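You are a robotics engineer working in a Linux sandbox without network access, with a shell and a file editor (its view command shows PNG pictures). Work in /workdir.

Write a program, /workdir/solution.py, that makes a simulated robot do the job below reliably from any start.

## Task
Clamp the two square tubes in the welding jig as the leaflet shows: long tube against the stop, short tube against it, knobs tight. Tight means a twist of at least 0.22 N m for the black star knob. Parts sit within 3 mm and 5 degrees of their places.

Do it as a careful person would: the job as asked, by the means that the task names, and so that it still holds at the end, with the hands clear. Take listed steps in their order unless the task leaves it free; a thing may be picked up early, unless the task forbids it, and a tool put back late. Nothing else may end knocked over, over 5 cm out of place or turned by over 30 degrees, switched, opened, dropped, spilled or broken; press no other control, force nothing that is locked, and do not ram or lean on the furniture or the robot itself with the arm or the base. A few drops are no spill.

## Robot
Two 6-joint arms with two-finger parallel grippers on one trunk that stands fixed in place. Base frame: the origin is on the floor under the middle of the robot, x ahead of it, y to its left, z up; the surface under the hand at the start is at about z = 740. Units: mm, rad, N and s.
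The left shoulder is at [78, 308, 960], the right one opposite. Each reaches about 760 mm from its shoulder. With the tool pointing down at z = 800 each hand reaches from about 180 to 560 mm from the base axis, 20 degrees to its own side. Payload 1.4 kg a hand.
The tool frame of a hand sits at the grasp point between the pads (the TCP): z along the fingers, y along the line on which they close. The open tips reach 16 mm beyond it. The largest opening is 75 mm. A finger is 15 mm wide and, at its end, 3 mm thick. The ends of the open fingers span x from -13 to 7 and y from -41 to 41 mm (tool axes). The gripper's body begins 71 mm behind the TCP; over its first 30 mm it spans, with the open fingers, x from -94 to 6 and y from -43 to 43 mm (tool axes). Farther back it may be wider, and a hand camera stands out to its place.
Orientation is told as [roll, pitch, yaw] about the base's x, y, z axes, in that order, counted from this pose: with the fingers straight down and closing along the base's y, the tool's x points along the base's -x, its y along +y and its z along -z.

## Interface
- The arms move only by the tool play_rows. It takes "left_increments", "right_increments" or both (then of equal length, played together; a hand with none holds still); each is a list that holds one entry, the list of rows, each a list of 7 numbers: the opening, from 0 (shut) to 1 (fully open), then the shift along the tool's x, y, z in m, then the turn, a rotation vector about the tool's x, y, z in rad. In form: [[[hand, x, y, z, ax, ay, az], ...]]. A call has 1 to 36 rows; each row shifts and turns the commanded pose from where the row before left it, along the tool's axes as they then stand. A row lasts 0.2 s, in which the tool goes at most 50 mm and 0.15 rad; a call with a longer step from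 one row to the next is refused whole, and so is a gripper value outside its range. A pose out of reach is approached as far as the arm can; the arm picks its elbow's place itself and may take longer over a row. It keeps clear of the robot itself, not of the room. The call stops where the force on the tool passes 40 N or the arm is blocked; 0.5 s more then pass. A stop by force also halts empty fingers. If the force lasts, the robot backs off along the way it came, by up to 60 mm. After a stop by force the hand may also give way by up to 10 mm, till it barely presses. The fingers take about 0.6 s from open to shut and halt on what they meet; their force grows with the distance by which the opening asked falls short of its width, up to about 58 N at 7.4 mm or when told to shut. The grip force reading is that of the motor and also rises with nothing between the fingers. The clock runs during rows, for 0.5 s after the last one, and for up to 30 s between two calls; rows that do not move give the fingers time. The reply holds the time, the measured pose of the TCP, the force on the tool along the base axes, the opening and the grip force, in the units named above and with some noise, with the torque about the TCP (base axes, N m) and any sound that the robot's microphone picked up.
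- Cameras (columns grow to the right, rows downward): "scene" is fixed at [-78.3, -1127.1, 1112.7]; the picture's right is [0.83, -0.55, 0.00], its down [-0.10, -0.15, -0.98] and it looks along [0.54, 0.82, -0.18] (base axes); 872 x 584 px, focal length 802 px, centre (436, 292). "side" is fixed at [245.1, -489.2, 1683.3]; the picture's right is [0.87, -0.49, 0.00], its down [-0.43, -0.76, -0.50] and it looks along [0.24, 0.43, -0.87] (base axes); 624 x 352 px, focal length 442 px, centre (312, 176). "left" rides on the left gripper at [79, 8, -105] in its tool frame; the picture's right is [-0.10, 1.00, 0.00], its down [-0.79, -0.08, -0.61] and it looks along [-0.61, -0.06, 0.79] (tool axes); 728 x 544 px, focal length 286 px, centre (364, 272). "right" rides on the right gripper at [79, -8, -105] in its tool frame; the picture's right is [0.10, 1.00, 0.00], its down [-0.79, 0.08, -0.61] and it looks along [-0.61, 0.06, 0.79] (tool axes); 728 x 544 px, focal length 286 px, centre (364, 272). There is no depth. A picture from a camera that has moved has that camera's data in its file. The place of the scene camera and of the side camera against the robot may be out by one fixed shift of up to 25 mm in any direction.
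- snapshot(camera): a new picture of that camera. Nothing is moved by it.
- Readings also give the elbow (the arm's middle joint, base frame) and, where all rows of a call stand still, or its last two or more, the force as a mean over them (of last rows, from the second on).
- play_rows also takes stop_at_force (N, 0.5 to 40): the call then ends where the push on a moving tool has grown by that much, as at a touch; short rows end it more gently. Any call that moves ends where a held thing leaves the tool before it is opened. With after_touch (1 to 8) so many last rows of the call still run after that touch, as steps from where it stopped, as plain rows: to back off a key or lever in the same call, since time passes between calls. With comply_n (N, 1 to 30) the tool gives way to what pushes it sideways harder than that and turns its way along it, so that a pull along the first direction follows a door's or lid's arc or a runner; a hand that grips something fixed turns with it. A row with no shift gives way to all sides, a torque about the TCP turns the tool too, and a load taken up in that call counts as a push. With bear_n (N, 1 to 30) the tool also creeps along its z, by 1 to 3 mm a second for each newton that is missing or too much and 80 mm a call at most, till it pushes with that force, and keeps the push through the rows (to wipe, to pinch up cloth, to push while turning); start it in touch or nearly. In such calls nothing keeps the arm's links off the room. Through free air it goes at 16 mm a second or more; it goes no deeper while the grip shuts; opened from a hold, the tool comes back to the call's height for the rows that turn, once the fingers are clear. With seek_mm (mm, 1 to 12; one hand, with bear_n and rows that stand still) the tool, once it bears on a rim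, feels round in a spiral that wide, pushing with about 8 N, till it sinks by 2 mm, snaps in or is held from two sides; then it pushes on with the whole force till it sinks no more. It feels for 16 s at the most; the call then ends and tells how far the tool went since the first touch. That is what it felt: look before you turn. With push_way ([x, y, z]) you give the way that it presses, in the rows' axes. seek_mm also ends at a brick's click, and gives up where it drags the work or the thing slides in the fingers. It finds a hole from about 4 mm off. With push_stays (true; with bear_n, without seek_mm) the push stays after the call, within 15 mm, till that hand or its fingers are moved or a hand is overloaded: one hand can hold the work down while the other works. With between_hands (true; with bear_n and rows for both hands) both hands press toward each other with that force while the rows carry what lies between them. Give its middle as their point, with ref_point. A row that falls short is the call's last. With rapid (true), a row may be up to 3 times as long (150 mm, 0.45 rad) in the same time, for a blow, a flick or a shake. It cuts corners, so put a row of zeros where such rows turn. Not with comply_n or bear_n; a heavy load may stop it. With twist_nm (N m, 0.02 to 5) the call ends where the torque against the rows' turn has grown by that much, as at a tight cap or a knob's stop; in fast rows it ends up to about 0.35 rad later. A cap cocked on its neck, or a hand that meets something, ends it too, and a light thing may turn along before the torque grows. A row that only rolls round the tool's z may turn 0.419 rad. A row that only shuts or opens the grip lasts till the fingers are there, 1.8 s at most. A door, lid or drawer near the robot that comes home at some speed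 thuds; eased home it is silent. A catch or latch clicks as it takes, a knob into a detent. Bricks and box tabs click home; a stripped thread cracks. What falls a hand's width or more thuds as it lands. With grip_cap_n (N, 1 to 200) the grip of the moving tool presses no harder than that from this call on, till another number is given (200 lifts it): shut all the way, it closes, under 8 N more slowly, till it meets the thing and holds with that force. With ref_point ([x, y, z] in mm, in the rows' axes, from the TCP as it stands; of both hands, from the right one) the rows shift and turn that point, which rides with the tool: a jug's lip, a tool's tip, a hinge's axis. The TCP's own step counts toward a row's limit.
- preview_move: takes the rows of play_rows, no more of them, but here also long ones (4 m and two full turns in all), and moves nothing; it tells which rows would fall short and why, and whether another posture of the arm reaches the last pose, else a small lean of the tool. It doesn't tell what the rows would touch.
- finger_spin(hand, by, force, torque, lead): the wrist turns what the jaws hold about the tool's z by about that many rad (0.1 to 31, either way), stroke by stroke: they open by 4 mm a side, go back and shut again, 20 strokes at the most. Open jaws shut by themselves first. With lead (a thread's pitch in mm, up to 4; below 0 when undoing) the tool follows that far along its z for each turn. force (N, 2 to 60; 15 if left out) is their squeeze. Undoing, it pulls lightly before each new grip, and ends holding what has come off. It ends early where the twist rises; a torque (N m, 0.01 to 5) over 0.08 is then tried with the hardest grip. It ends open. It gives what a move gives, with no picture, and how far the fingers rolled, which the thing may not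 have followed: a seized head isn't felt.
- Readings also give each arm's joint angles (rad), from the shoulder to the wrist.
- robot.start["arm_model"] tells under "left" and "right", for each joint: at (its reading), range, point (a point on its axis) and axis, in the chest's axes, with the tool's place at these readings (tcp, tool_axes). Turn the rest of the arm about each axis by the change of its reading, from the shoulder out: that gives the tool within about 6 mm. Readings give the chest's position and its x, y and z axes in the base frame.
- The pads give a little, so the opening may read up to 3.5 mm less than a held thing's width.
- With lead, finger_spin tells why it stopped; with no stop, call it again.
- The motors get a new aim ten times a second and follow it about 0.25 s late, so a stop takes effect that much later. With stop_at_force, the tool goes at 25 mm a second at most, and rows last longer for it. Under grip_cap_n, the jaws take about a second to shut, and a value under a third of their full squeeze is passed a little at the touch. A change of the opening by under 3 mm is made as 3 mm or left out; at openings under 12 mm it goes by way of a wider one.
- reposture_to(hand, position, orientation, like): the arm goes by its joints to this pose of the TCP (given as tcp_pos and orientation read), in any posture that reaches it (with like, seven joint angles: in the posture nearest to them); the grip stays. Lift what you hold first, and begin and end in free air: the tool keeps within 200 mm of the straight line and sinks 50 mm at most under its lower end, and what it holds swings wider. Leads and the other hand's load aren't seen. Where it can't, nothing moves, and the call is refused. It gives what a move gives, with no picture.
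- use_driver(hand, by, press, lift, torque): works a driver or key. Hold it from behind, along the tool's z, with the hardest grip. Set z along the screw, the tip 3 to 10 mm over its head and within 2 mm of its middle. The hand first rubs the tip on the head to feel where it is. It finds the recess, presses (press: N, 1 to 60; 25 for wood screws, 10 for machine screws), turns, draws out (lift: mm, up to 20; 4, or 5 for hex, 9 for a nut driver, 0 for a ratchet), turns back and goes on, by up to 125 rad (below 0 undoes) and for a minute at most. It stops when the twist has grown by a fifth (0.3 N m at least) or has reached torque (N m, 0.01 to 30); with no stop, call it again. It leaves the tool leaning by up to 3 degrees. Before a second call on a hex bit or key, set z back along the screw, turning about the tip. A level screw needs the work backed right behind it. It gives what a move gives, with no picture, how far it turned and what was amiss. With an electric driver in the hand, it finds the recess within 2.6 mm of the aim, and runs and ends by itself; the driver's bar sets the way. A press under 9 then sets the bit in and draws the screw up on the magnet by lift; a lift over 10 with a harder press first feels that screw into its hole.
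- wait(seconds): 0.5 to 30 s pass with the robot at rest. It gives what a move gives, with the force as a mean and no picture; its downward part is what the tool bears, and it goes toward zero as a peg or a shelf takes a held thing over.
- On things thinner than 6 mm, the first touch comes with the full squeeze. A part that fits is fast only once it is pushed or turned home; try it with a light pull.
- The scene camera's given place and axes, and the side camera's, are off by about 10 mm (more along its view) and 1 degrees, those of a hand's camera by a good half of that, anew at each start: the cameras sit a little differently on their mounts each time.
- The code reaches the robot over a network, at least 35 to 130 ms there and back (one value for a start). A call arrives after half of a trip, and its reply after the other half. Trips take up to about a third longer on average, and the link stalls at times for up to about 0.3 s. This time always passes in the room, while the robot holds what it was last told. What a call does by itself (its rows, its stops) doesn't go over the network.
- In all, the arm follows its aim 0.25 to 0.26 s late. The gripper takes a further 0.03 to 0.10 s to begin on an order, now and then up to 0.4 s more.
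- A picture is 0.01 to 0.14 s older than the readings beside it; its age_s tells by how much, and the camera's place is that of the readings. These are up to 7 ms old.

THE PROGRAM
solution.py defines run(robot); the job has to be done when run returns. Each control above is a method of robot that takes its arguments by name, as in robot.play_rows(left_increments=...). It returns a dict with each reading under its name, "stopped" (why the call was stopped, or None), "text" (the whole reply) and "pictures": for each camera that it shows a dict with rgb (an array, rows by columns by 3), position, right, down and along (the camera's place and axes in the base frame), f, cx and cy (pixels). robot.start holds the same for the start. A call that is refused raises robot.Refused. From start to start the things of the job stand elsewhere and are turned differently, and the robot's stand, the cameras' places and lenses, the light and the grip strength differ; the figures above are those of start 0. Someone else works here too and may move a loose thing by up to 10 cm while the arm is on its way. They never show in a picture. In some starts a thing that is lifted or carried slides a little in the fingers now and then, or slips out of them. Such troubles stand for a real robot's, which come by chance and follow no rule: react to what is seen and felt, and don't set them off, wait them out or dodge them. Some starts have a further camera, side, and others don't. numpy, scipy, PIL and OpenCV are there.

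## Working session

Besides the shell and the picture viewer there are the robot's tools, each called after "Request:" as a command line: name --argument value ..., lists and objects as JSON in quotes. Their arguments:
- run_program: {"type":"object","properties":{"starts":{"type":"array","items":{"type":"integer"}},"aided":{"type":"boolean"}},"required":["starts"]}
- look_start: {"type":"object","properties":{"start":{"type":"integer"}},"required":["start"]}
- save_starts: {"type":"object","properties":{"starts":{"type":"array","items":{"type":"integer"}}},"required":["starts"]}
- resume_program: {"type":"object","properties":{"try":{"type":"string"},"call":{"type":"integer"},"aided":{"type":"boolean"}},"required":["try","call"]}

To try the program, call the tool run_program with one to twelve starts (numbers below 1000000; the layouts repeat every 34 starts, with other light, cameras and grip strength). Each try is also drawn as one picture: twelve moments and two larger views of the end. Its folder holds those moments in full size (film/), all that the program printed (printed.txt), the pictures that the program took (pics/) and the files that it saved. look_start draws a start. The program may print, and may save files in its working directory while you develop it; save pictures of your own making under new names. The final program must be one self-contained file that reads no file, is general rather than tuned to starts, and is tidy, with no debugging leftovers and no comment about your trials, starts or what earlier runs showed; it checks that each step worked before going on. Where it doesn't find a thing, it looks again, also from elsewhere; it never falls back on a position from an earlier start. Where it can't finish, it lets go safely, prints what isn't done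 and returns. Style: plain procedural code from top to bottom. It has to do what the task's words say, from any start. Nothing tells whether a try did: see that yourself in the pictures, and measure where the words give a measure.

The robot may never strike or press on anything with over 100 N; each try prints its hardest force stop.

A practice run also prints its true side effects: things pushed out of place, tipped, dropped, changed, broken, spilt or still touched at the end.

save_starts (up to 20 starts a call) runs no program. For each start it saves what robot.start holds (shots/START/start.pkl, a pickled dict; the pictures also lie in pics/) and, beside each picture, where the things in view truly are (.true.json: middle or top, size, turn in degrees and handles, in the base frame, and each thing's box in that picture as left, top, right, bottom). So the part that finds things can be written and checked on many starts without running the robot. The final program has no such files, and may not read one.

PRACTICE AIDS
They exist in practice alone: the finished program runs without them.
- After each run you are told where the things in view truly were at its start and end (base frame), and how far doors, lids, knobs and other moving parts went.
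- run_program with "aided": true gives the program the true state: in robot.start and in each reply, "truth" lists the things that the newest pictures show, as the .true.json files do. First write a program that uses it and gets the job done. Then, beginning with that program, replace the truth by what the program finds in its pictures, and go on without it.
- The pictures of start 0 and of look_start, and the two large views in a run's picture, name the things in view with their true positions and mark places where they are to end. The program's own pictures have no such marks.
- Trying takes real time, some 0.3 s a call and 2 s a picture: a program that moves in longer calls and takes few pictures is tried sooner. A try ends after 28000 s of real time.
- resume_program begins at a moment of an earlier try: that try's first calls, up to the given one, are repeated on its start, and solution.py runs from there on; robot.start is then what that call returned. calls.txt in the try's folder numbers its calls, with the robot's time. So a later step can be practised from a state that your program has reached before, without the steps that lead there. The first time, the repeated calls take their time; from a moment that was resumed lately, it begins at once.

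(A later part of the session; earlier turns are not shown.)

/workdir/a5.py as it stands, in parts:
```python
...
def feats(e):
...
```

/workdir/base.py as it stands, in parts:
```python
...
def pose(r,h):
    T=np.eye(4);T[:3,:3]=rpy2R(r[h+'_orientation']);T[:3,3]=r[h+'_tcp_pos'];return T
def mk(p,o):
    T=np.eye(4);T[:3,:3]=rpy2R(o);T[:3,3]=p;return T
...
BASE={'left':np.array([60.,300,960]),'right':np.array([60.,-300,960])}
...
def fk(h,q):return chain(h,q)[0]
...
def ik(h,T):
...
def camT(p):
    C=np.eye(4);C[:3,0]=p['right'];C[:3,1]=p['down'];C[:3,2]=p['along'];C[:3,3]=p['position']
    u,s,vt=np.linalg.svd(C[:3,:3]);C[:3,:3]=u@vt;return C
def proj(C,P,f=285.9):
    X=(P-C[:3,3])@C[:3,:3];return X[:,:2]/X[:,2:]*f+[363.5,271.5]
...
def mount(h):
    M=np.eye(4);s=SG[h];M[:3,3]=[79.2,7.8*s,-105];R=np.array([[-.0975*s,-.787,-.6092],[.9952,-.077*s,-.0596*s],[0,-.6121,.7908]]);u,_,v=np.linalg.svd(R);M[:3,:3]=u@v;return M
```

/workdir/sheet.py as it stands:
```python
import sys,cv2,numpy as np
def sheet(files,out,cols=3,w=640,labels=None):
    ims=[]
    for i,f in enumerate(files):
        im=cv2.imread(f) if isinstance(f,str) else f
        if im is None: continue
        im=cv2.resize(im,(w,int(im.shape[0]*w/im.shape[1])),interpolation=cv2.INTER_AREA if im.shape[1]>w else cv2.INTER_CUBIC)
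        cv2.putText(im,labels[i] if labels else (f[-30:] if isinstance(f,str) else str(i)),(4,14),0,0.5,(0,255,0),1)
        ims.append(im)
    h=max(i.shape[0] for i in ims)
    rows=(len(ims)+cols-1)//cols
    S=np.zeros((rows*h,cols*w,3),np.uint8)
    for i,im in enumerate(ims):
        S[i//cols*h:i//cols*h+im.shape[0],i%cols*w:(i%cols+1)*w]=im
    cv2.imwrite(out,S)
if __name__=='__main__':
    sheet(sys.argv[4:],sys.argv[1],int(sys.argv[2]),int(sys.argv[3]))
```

View /workdir/v/a.png

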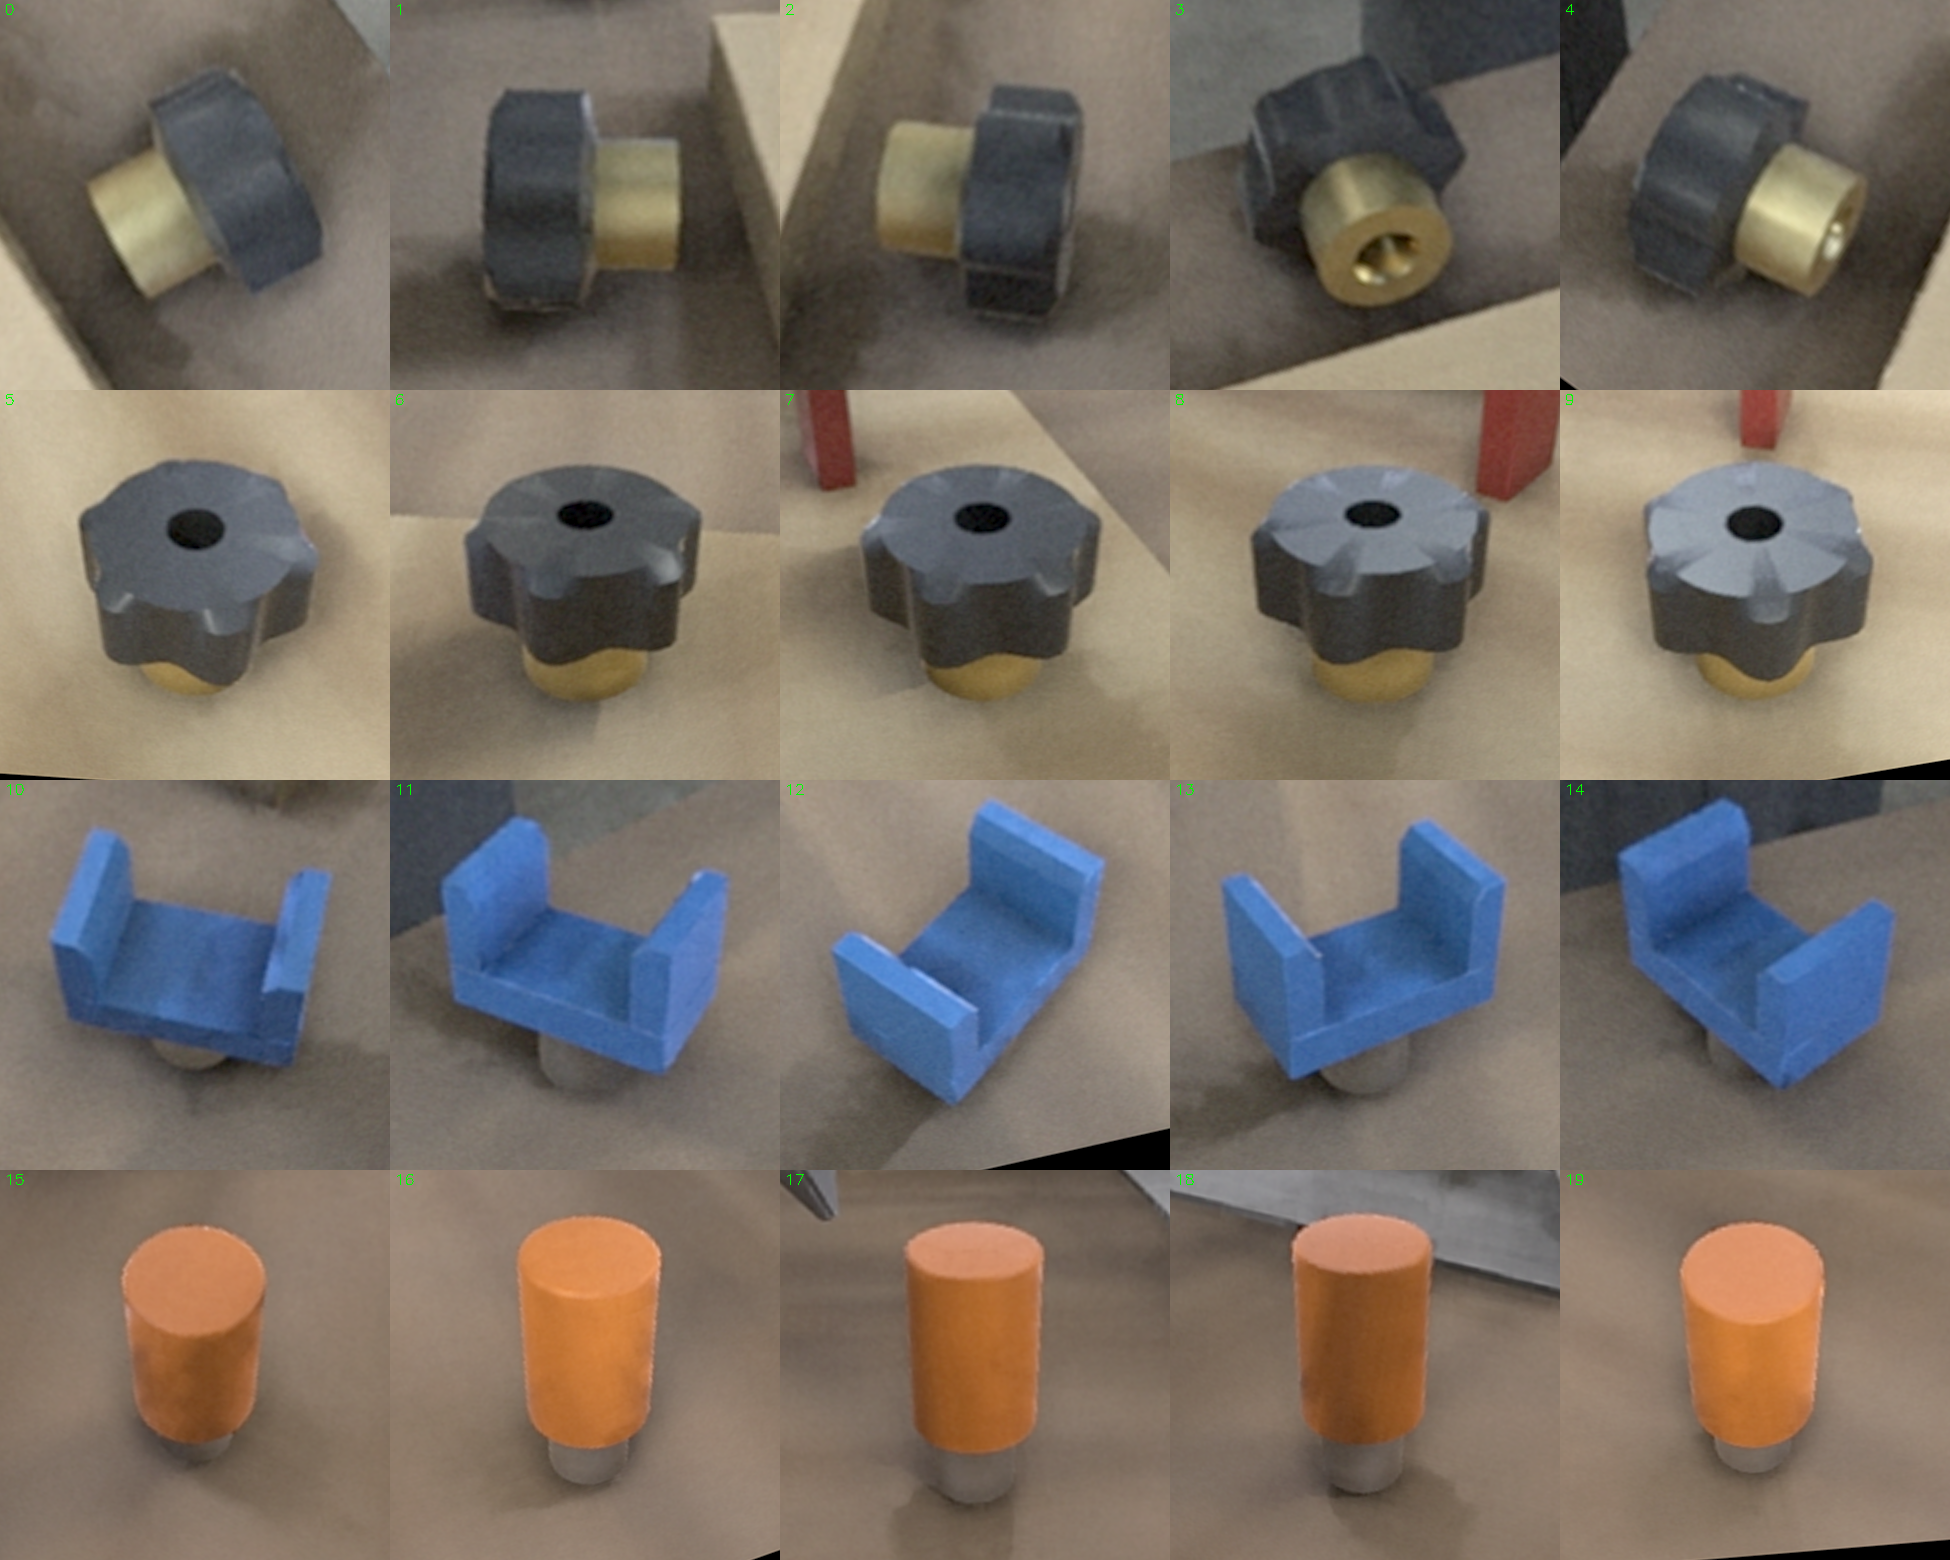

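```bash
cd /workdir; cat > a7.py <<'E'
from base import *
from sheet import sheet
V=pickle.load(open('geo.pkl','rb'))
g=lambda e:np.clip(255*(e['rgb'][...,::-1]/255.)**.6,0,255).astype(np.uint8)
ims=[g(e)[20:330,140:600] for e in V if 'bridge' in e['tag']][:4]+[g(e)[20:330,140:600] for e in V if 'short' in e['tag']][1:5]
sheet(ims,'v/a.png',4,490)
sheet([g(e) for e in V if 'hand' in e['tag']],'v/b.png',2,900)
E
python3 a7.py
```

```text
(no output)
```

View /workdir/v/a.png

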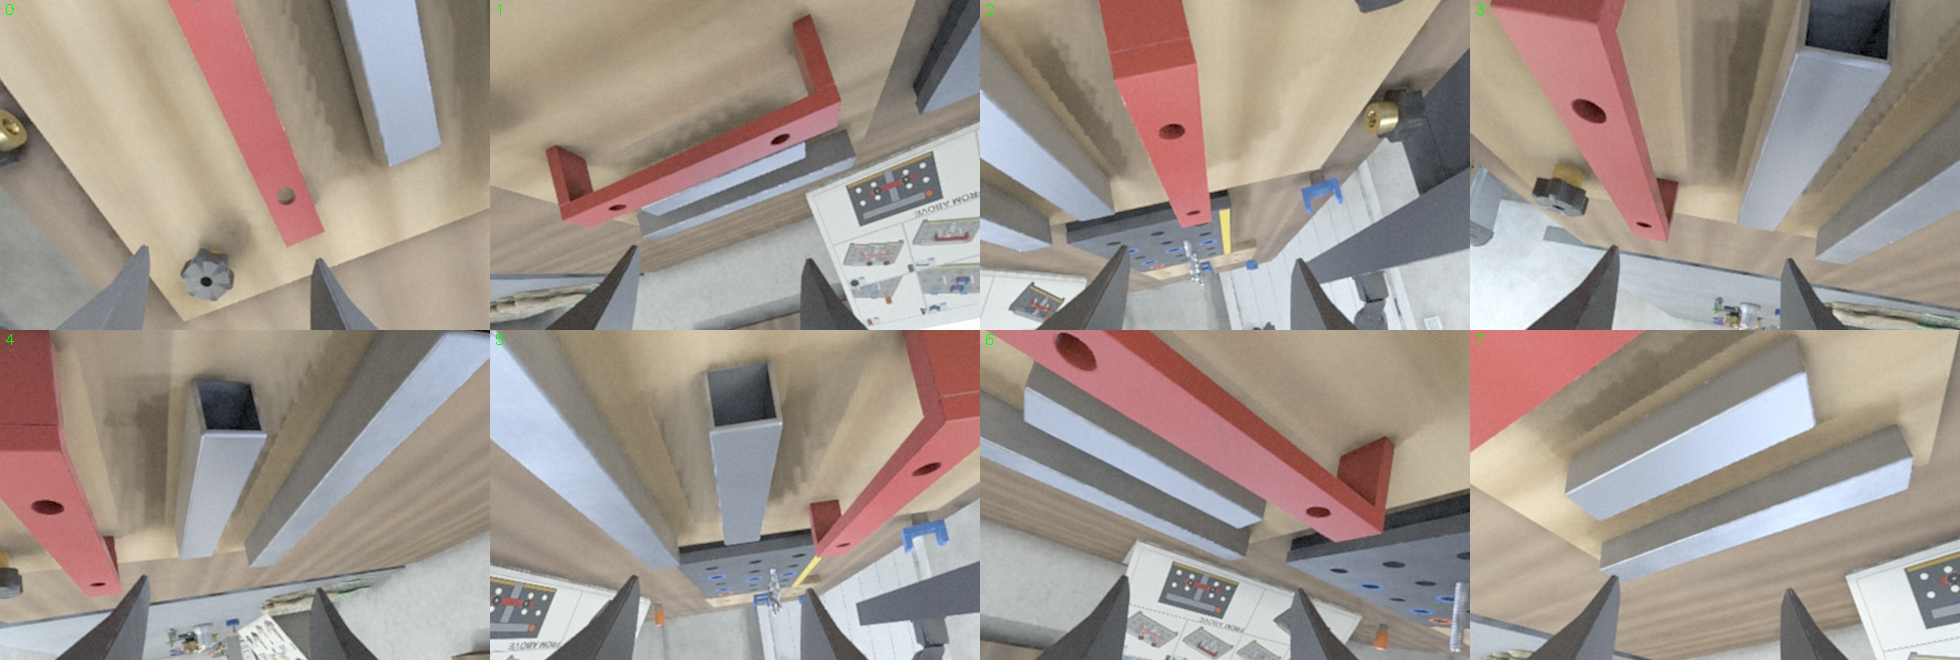

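View /workdir/v/b.png

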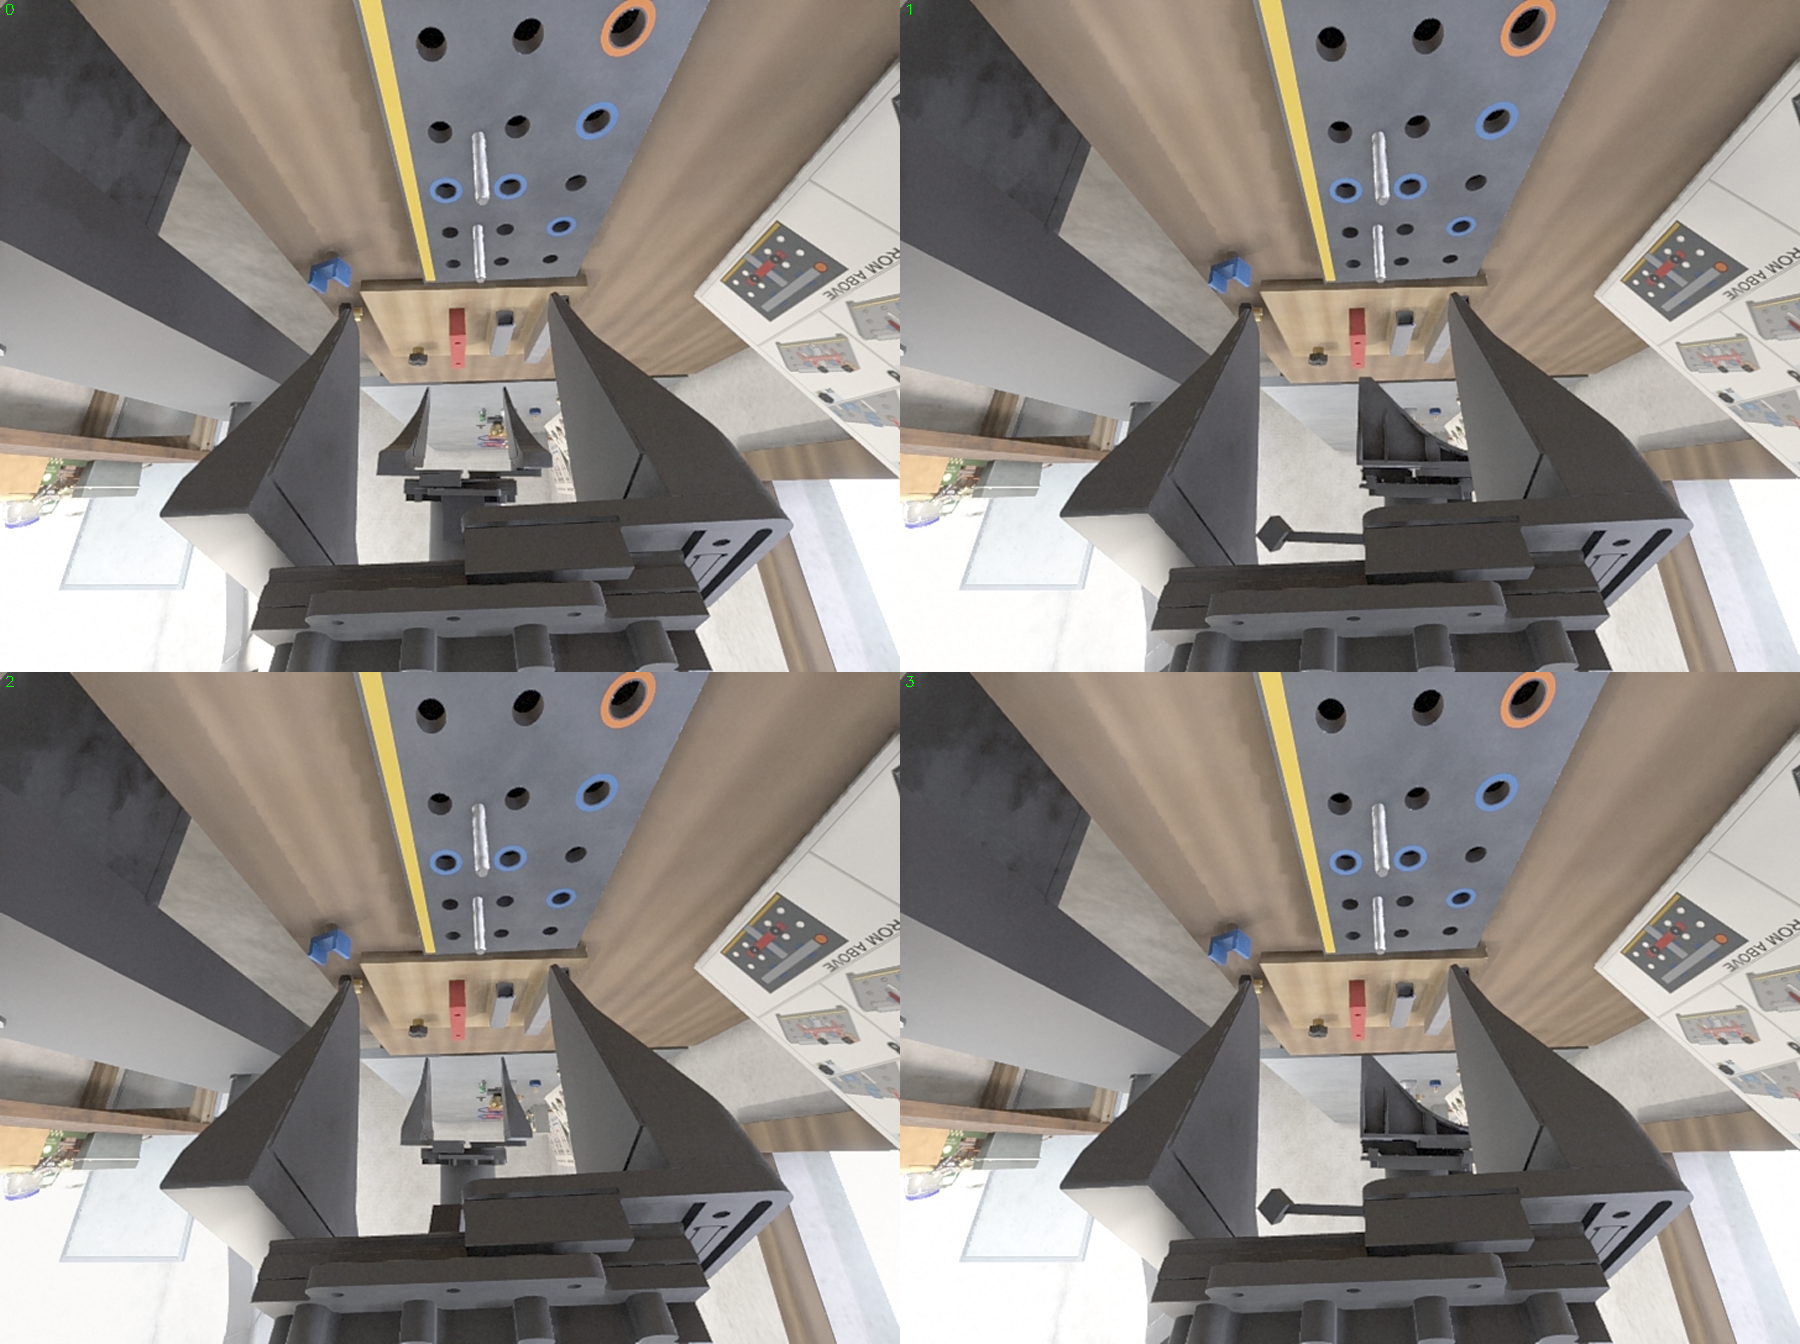

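```bash
cd /workdir; cat > a8.py <<'E'
from base import *
from sheet import sheet
def rect(rgb,C,f,c,T,ax,off,k=3.2):
    a,b=np.meshgrid(np.arange(-130,130,1/k),np.arange(-260,40,1/k))
    P=np.zeros((a.size,3));P[:,ax]=a.ravel();P[:,2]=b.ravel();P[:,1-ax]=off
    X=((P@T[:3,:3].T+T[:3,3])-C[:3,3])@C[:3,:3];u=(X[:,:2]/X[:,2:]*f+c).reshape(*a.shape,2).astype(np.float32)
    im=cv2.remap(rgb,u[...,0],u[...,1],cv2.INTER_CUBIC)[...,::-1];im=np.clip(255*(im/255.)**.6,0,255).astype(np.uint8)
    for v in range(-120,130,20):im[::4,int((v+130)*k)]=(0,0,255) if v==0 else (0,255,0)
    for v in range(-260,40,20):im[int((v+260)*k),::4]=(0,0,255) if v==0 else (0,255,0)
    return im
ims=[]
for s,h,off in((1,'right',-40),(1,'right',0)):
    d=pickle.load(open(f'shots/{s}/start.pkl','rb'));p=d['pictures']['scene']
    ims.append(rect(p['rgb'],camT(p),p['f'],[p['cx'],p['cy']],pose(d,h),0,off))
V=[e for e in pickle.load(open('geo.pkl','rb')) if 'hand' in e['tag']]
ims.append(rect(V[0]['rgb'],V[0]['D'],285.9,[363.5,271.5],mk([400,-120,900],[0,0,1.57]),1,0))
sheet(ims,'v/a.png',3,660)
E
python3 a8.py
```

```text
(no output)
```

View /workdir/v/a.png

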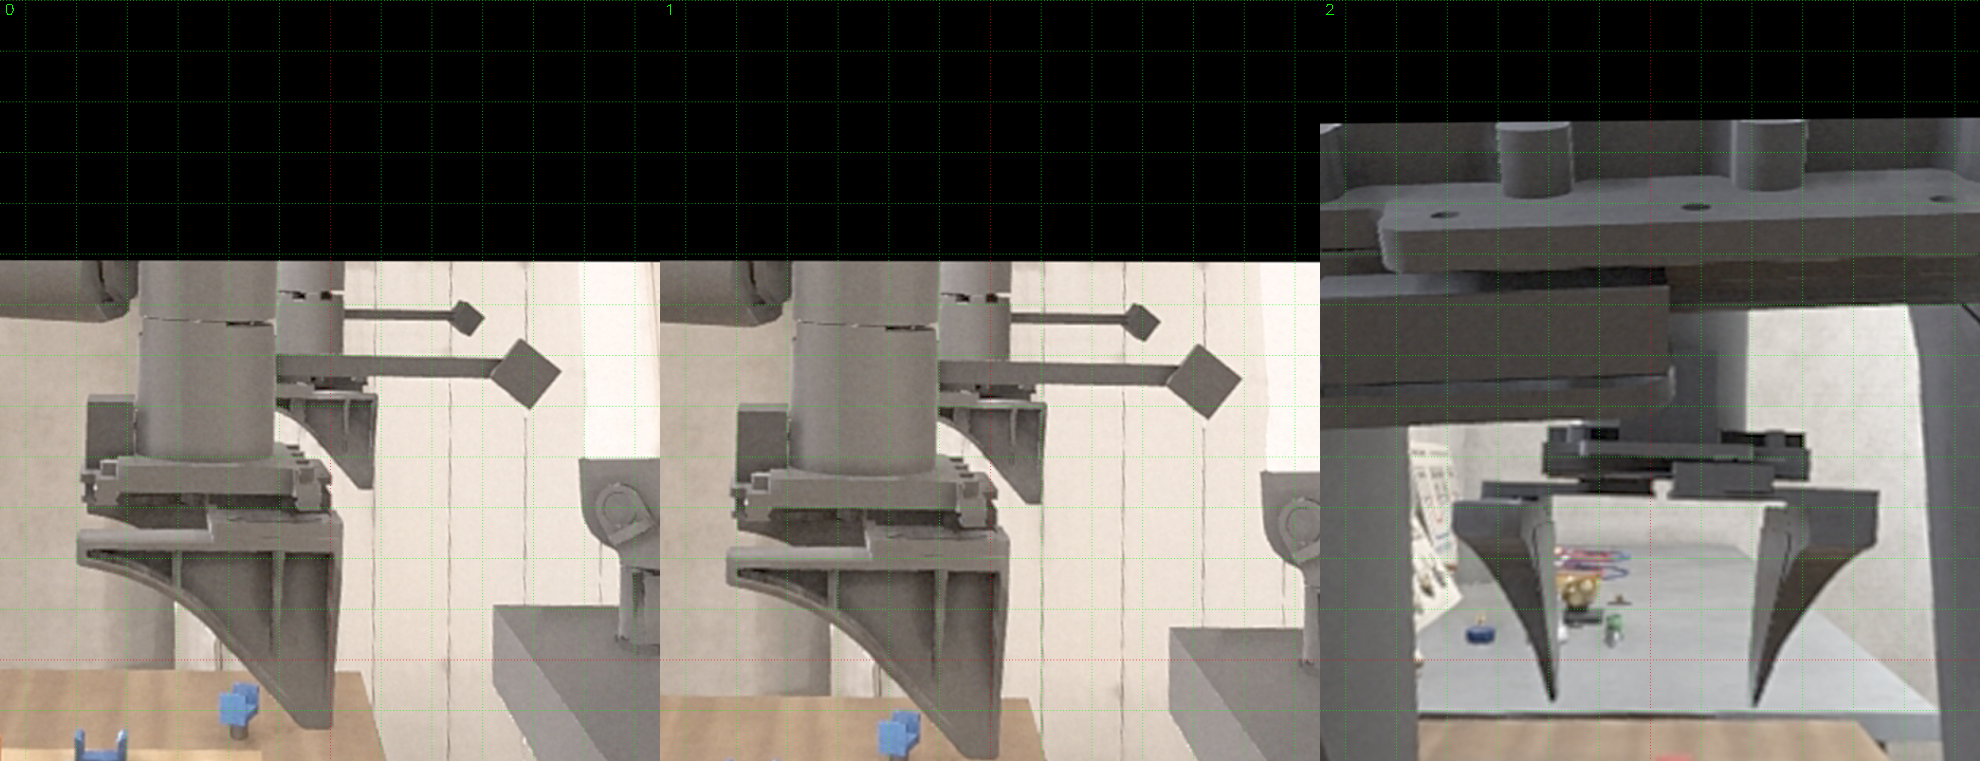

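```bash
cd /workdir; cat > a9.py <<'E'
from base import *
np.set_printoptions(suppress=True,precision=3,linewidth=220)
out=pickle.load(open('cal.pkl','rb'))
for s in out:
  for h in BASE:
    o=[e for e in out[s] if e['h']==h]
    M=np.array([np.linalg.inv(e['T'])@e['C'] for e in o]);M2=np.array([np.linalg.inv(fk(h,e['q']))@e['C'] for e in o])
    rv=Rot.from_matrix(M[:,:3,:3]@mount(h)[:3,:3].T).as_rotvec()*1e3
    print(s,h,M.mean(0)[:3,3],M.std(0)[:3,3],M2.std(0)[:3,3],rv.mean(0),rv.std(0))
from sheet import sheet
V=[e for e in pickle.load(open('geo.pkl','rb')) if e['tag']=='plate']
ims=[]
# elevation of the plate's sides and of the stud plane
for e in V:
    p=e['D'][:3,3]-[440,30,764]
    if p[0]<-130:
      for x in(-85,-25):
        a,b=np.meshgrid(np.arange(-140,140,.2),np.arange(65 if x==-25 else 5,-5 if x==-25 else -32,-.2))
        u=proj(e['D'],np.c_[np.full(a.size,x),a.ravel(),b.ravel()]+[440,30,764]).reshape(*a.shape,2).astype(np.float32)
        im=cv2.remap(e['rgb'],u[...,0],u[...,1],cv2.INTER_CUBIC)[...,::-1];im=np.clip(255*(im/255.)**.6,0,255).astype(np.uint8)
        im[25::50,::5]=(0,255,0);im[::5,::50]=(0,255,0);ims.append(im)
      print(p)
cv2.imwrite('v/a.png',np.vstack(ims[:4]))
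E
python3 a9.py
```

```text
8 left [  79.356    7.745 -105.104] [0.376 0.479 0.292] [0.408 0.496 0.307] [-0.014  0.194 -0.533] [1.318 1.014 1.346]
8 right [  78.983   -7.966 -104.777] [0.458 0.356 0.284] [0.526 0.345 0.302] [-0.251  0.368 -0.065] [1.172 1.334 1.222]
3 left [  79.361    7.533 -105.233] [0.546 0.551 0.309] [0.576 0.585 0.414] [-0.274 -0.242 -0.059] [1.705 1.522 1.257]
3 right [  78.902   -7.716 -104.693] [0.398 0.53  0.23 ] [0.444 0.531 0.358] [-0.196 -0.348 -0.094] [1.036 0.827 1.603]
18 left [  79.412    7.862 -105.168] [0.477 0.43  0.366] [0.478 0.438 0.433] [-0.479 -0.019  0.708] [1.133 1.392 1.326]
18 right [  79.151   -8.016 -104.834] [0.484 0.361 0.29 ] [0.499 0.39  0.373] [ 0.068 -0.514  0.374] [1.547 1.063 1.225]
[-199.695  104.473  127.501]
[-139.621 -109.621  130.999]
[-204.242  -10.493  129.727]
[-226.216 -117.261  131.655]
[-169.68    97.765  126.43 ]
[-170.369  -17.195  232.53 ]
[-136.734 -198.371  129.23 ]
[-218.687   -6.302  133.006]
```

View /workdir/v/a.png

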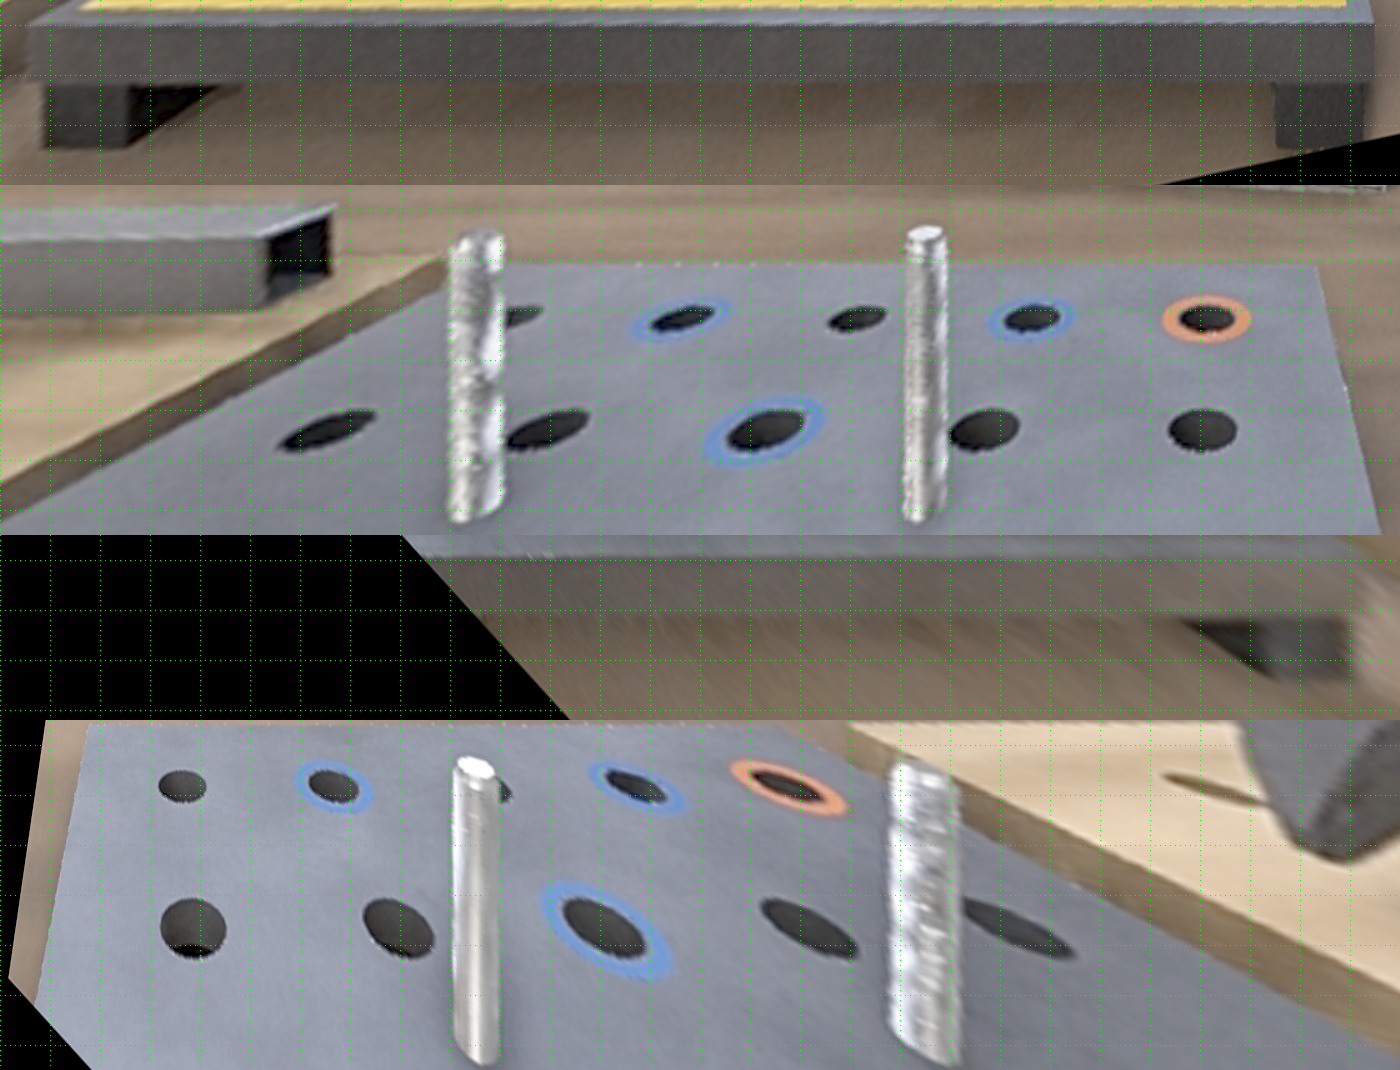

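```bash
cd /workdir; cat > a10.py <<'E'
from base import *
from a5 import feats,grav
np.set_printoptions(suppress=True,precision=2,linewidth=220)
out=pickle.load(open('cal.pkl','rb'))
for mode in('tcp','cam'):
 for keys in(['off','cam','z','flex','basexy','tilt'],['off','cam','z','flex','basexy','tilt','back']):
  print(mode,keys)
  for s in out:
   for h in BASE:
    D=[]
    for e in out[s]:
      if e['h']==h and e['D'] is not None:
        e=dict(e)
        if mode=='cam':e['T']=e['C']@np.linalg.inv(mount(h))
        D.append(feats(e))
    y=np.concatenate([d[0] for d in D]);A=np.vstack([np.hstack([d[1][k] for k in keys]) for d in D])
    w=np.ones(len(y))
    for it in range(5):
        x=np.linalg.solve((A.T*w)@A+.01*np.eye(A.shape[1]),(A.T*w)@y);r=y-A@x;w=1/(1+(r/1.5)**2)
    r=r.reshape(-1,6)
    print(s,h[0],1.48*np.median(abs(r),0),x[13:17],x[21:])
for s in out:
   for h in BASE:
    o=[e for e in out[s] if e['h']==h]
    d=np.array([ik(h,e['C']@np.linalg.inv(mount(h)))-ik(h,e['T']) for e in o if ik(h,e['T']) is not None and ik(h,e['C']@np.linalg.inv(mount(h))) is not None])*1e3
    print(d.mean(0),d.std(0))
print(np.c_[d,np.array([np.sign(e['cq']-e['prev']) for e in o if ik(h,e['T']) is not None and ik(h,e['C']@np.linalg.inv(mount(h))) is not None])][:14])
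E
python3 a10.py
```

```text
tcp ['off', 'cam', 'z', 'flex', 'basexy', 'tilt']
8 l [0.77 0.76 0.48 0.39 0.27 0.49] [ 0.04 -0.04  0.61  0.92] []
8 r [0.62 0.82 0.31 0.32 0.35 0.45] [0.03 0.01 0.52 0.96] []
3 l [0.42 0.69 0.3  0.29 0.29 0.45] [0.03 0.02 0.51 0.96] []
3 r [0.54 0.82 0.32 0.18 0.24 0.55] [0.03 0.05 0.3  0.73] []
18 l [0.52 0.61 0.43 0.27 0.25 0.61] [ 0.04 -0.02  0.44  0.94] []
18 r [0.44 0.97 0.5  0.23 0.25 0.5 ] [0.04 0.12 0.44 1.13] []
tcp ['off', 'cam', 'z', 'flex', 'basexy', 'tilt', 'back']
8 l [0.48 0.42 0.32 0.31 0.31 0.31] [0.05 0.05 0.42 0.82] [-0.1  -0.07  0.01 -0.06 -0.06 -0.03]
8 r [0.5  0.57 0.33 0.26 0.3  0.28] [0.02 0.05 0.42 0.99] [-0.07  0.02  0.04 -0.02 -0.03 -0.03]
3 l [0.43 0.58 0.31 0.23 0.25 0.24] [0.04 0.07 0.46 0.9 ] [-0.09 -0.02  0.03 -0.02 -0.07 -0.05]
3 r [0.38 0.58 0.3  0.18 0.26 0.25] [0.03 0.05 0.3  0.71] [-0.09 -0.02  0.01  0.   -0.06 -0.04]
18 l [0.37 0.44 0.35 0.24 0.21 0.25] [0.03 0.02 0.35 0.84] [-0.09 -0.03  0.    0.   -0.08 -0.09]
18 r [0.43 0.72 0.44 0.19 0.26 0.29] [0.04 0.17 0.31 1.02] [-0.1  -0.04  0.01 -0.02 -0.05 -0.03]
cam ['off', 'cam', 'z', 'flex', 'basexy', 'tilt']
8 l [0.54 0.63 0.36 0.32 0.22 0.42] [ 0.04 -0.07  0.67  0.83] []
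8 r [0.59 0.83 0.34 0.22 0.27 0.47] [0.04 0.04 0.49 0.83] []
3 l [0.41 0.65 0.23 0.23 0.28 0.39] [0.04 0.09 0.42 0.99] []
3 r [0.64 0.71 0.23 0.15 0.22 0.44] [0.05 0.01 0.33 0.84] []
18 l [0.53 0.54 0.31 0.22 0.23 0.5 ] [0.04 0.04 0.36 0.91] []
18 r [0.5  1.17 0.47 0.17 0.21 0.52] [0.04 0.14 0.39 1.06] []
cam ['off', 'cam', 'z', 'flex', 'basexy', 'tilt', 'back']
8 l [0.51 0.43 0.33 0.25 0.2  0.22] [0.05 0.01 0.52 0.81] [-0.1  -0.04  0.   -0.05 -0.04 -0.03]
8 r [0.46 0.47 0.36 0.13 0.28 0.22] [0.03 0.08 0.42 0.88] [-0.09  0.    0.02 -0.02 -0.03 -0.02]
3 l [0.44 0.63 0.2  0.15 0.28 0.2 ] [0.05 0.12 0.4  0.9 ] [-0.06 -0.03 -0.   -0.01 -0.06 -0.04]
3 r [0.41 0.39 0.23 0.18 0.28 0.21] [0.04 0.02 0.32 0.86] [-0.08 -0.02 -0.02  0.01 -0.04 -0.05]
18 l [0.44 0.3  0.3  0.15 0.22 0.16] [0.03 0.08 0.27 0.85] [-0.11 -0.03 -0.    0.01 -0.06 -0.08]
18 r [0.35 0.6  0.53 0.17 0.3  0.31] [0.03 0.2  0.27 0.92] [-0.1  -0.02  0.   -0.01 -0.06 -0.03]
[-0.03 -1.56  2.   -0.16  0.01  0.52] [1.24 1.44 1.95 1.45 1.09 1.46]
[-1.09  1.14 -0.49 -0.38  0.91  1.31] [1.3  1.61 2.05 1.62 1.32 1.18]
[-1.24 -2.25  2.55 -0.56  1.02  1.41] [1.6  1.99 3.17 2.64 1.32 1.12]
[-0.35  2.32 -2.89 -0.11  0.2   0.45] [0.99 1.35 3.01 1.95 0.87 1.68]
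[ 0.74 -2.39  3.68 -1.73  0.69 -1.47] [1.07 1.54 3.07 2.08 1.21 1.12]
[-1.12 -1.34  2.89 -2.79 -0.21  0.56] [1.12 1.39 2.48 1.78 1.04 1.21]
[[-1.51 -1.81  2.97 -2.1   1.38  0.66  1.    1.   -1.   -1.    1.   -1.  ]
 [-1.14 -1.1   2.77 -2.87  0.29  1.78  1.   -1.    1.   -1.    1.    1.  ]
 [-1.75 -4.75  9.14 -5.38 -0.63 -0.49  1.    1.   -1.    1.   -1.    1.  ]
 [-0.5  -2.22  4.4  -2.62 -0.95  0.97 -1.   -1.    1.   -1.    1.   -1.  ]
 [-1.3  -1.47  2.59 -1.96 -0.21  0.65 -1.   -1.    1.   -1.   -1.   -1.  ]
 [-1.73 -1.22  1.27 -2.12  0.36 -0.93 -1.    1.   -1.    1.    1.    1.  ]
 [-1.51 -2.08  3.5  -3.46  1.53 -0.04  1.    1.   -1.    1.   -1.   -1.  ]
 [-1.68 -3.16  5.76 -5.53  0.01  0.42 -1.   -1.    1.   -1.    1.    1.  ]
 [-1.29 -0.83  1.45 -1.2  -1.07  0.25  1.   -1.    1.    1.   -1.    1.  ]
 [-2.47 -1.63  4.18 -4.52  0.39  1.43 -1.   -1.    1.   -1.   -1.   -1.  ]
 [-1.96 -0.33  0.73 -1.23  0.09  1.62  1.    1.   -1.    1.    1.    1.  ]
 [ 1.37 -1.6   5.1  -4.82 -0.44 -0.09  1.   -1.   -1.    1.   -1.    1.  ]
 [-0.69 -0.82  0.25 -0.06 -1.18  0.43 -1.    1.   -1.   -1.    1.   -1.  ]
 [-0.08 -2.26  4.97 -3.15 -0.1  -0.86  1.   -1.    1.   -1.   -1.    1.  ]]
```

```bash
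cd /workdir; cat > a11.py <<'E'
from base import *
from sheet import sheet
pl,L=pickle.load(open('runs/005_start3/log.pkl','rb'))
ims=[]
for h in BASE:
    A=np.array([e['pic']['rgb'] for e in L if e['h']==h]).astype(np.float32)
    m=A.mean(0);np.save(f'mean_{h}.npy',m)
    im=np.clip(255*(m[...,::-1]/160)**.8,0,255).astype(np.uint8)[220:480,60:660]
    im=cv2.resize(im,None,fx=3,fy=3,interpolation=cv2.INTER_CUBIC)
    ims.append(im)
cv2.imwrite('v/a.png',np.vstack(ims))
print([(e['tag'],e['w']) for e in pickle.load(open('geo.pkl','rb')) if 'open' in e['tag']])
E
python3 a11.py
```

```text
[('open1', 74.9), ('open0.75', 56.2), ('open0.5', 38.2), ('open0.25', 19.1), ('open0', 0.0), ('open1', 74.9), ('open0.75', 56.2), ('open0.5', 38.2), ('open0.25', 19.1), ('open0', 0.0)]
```

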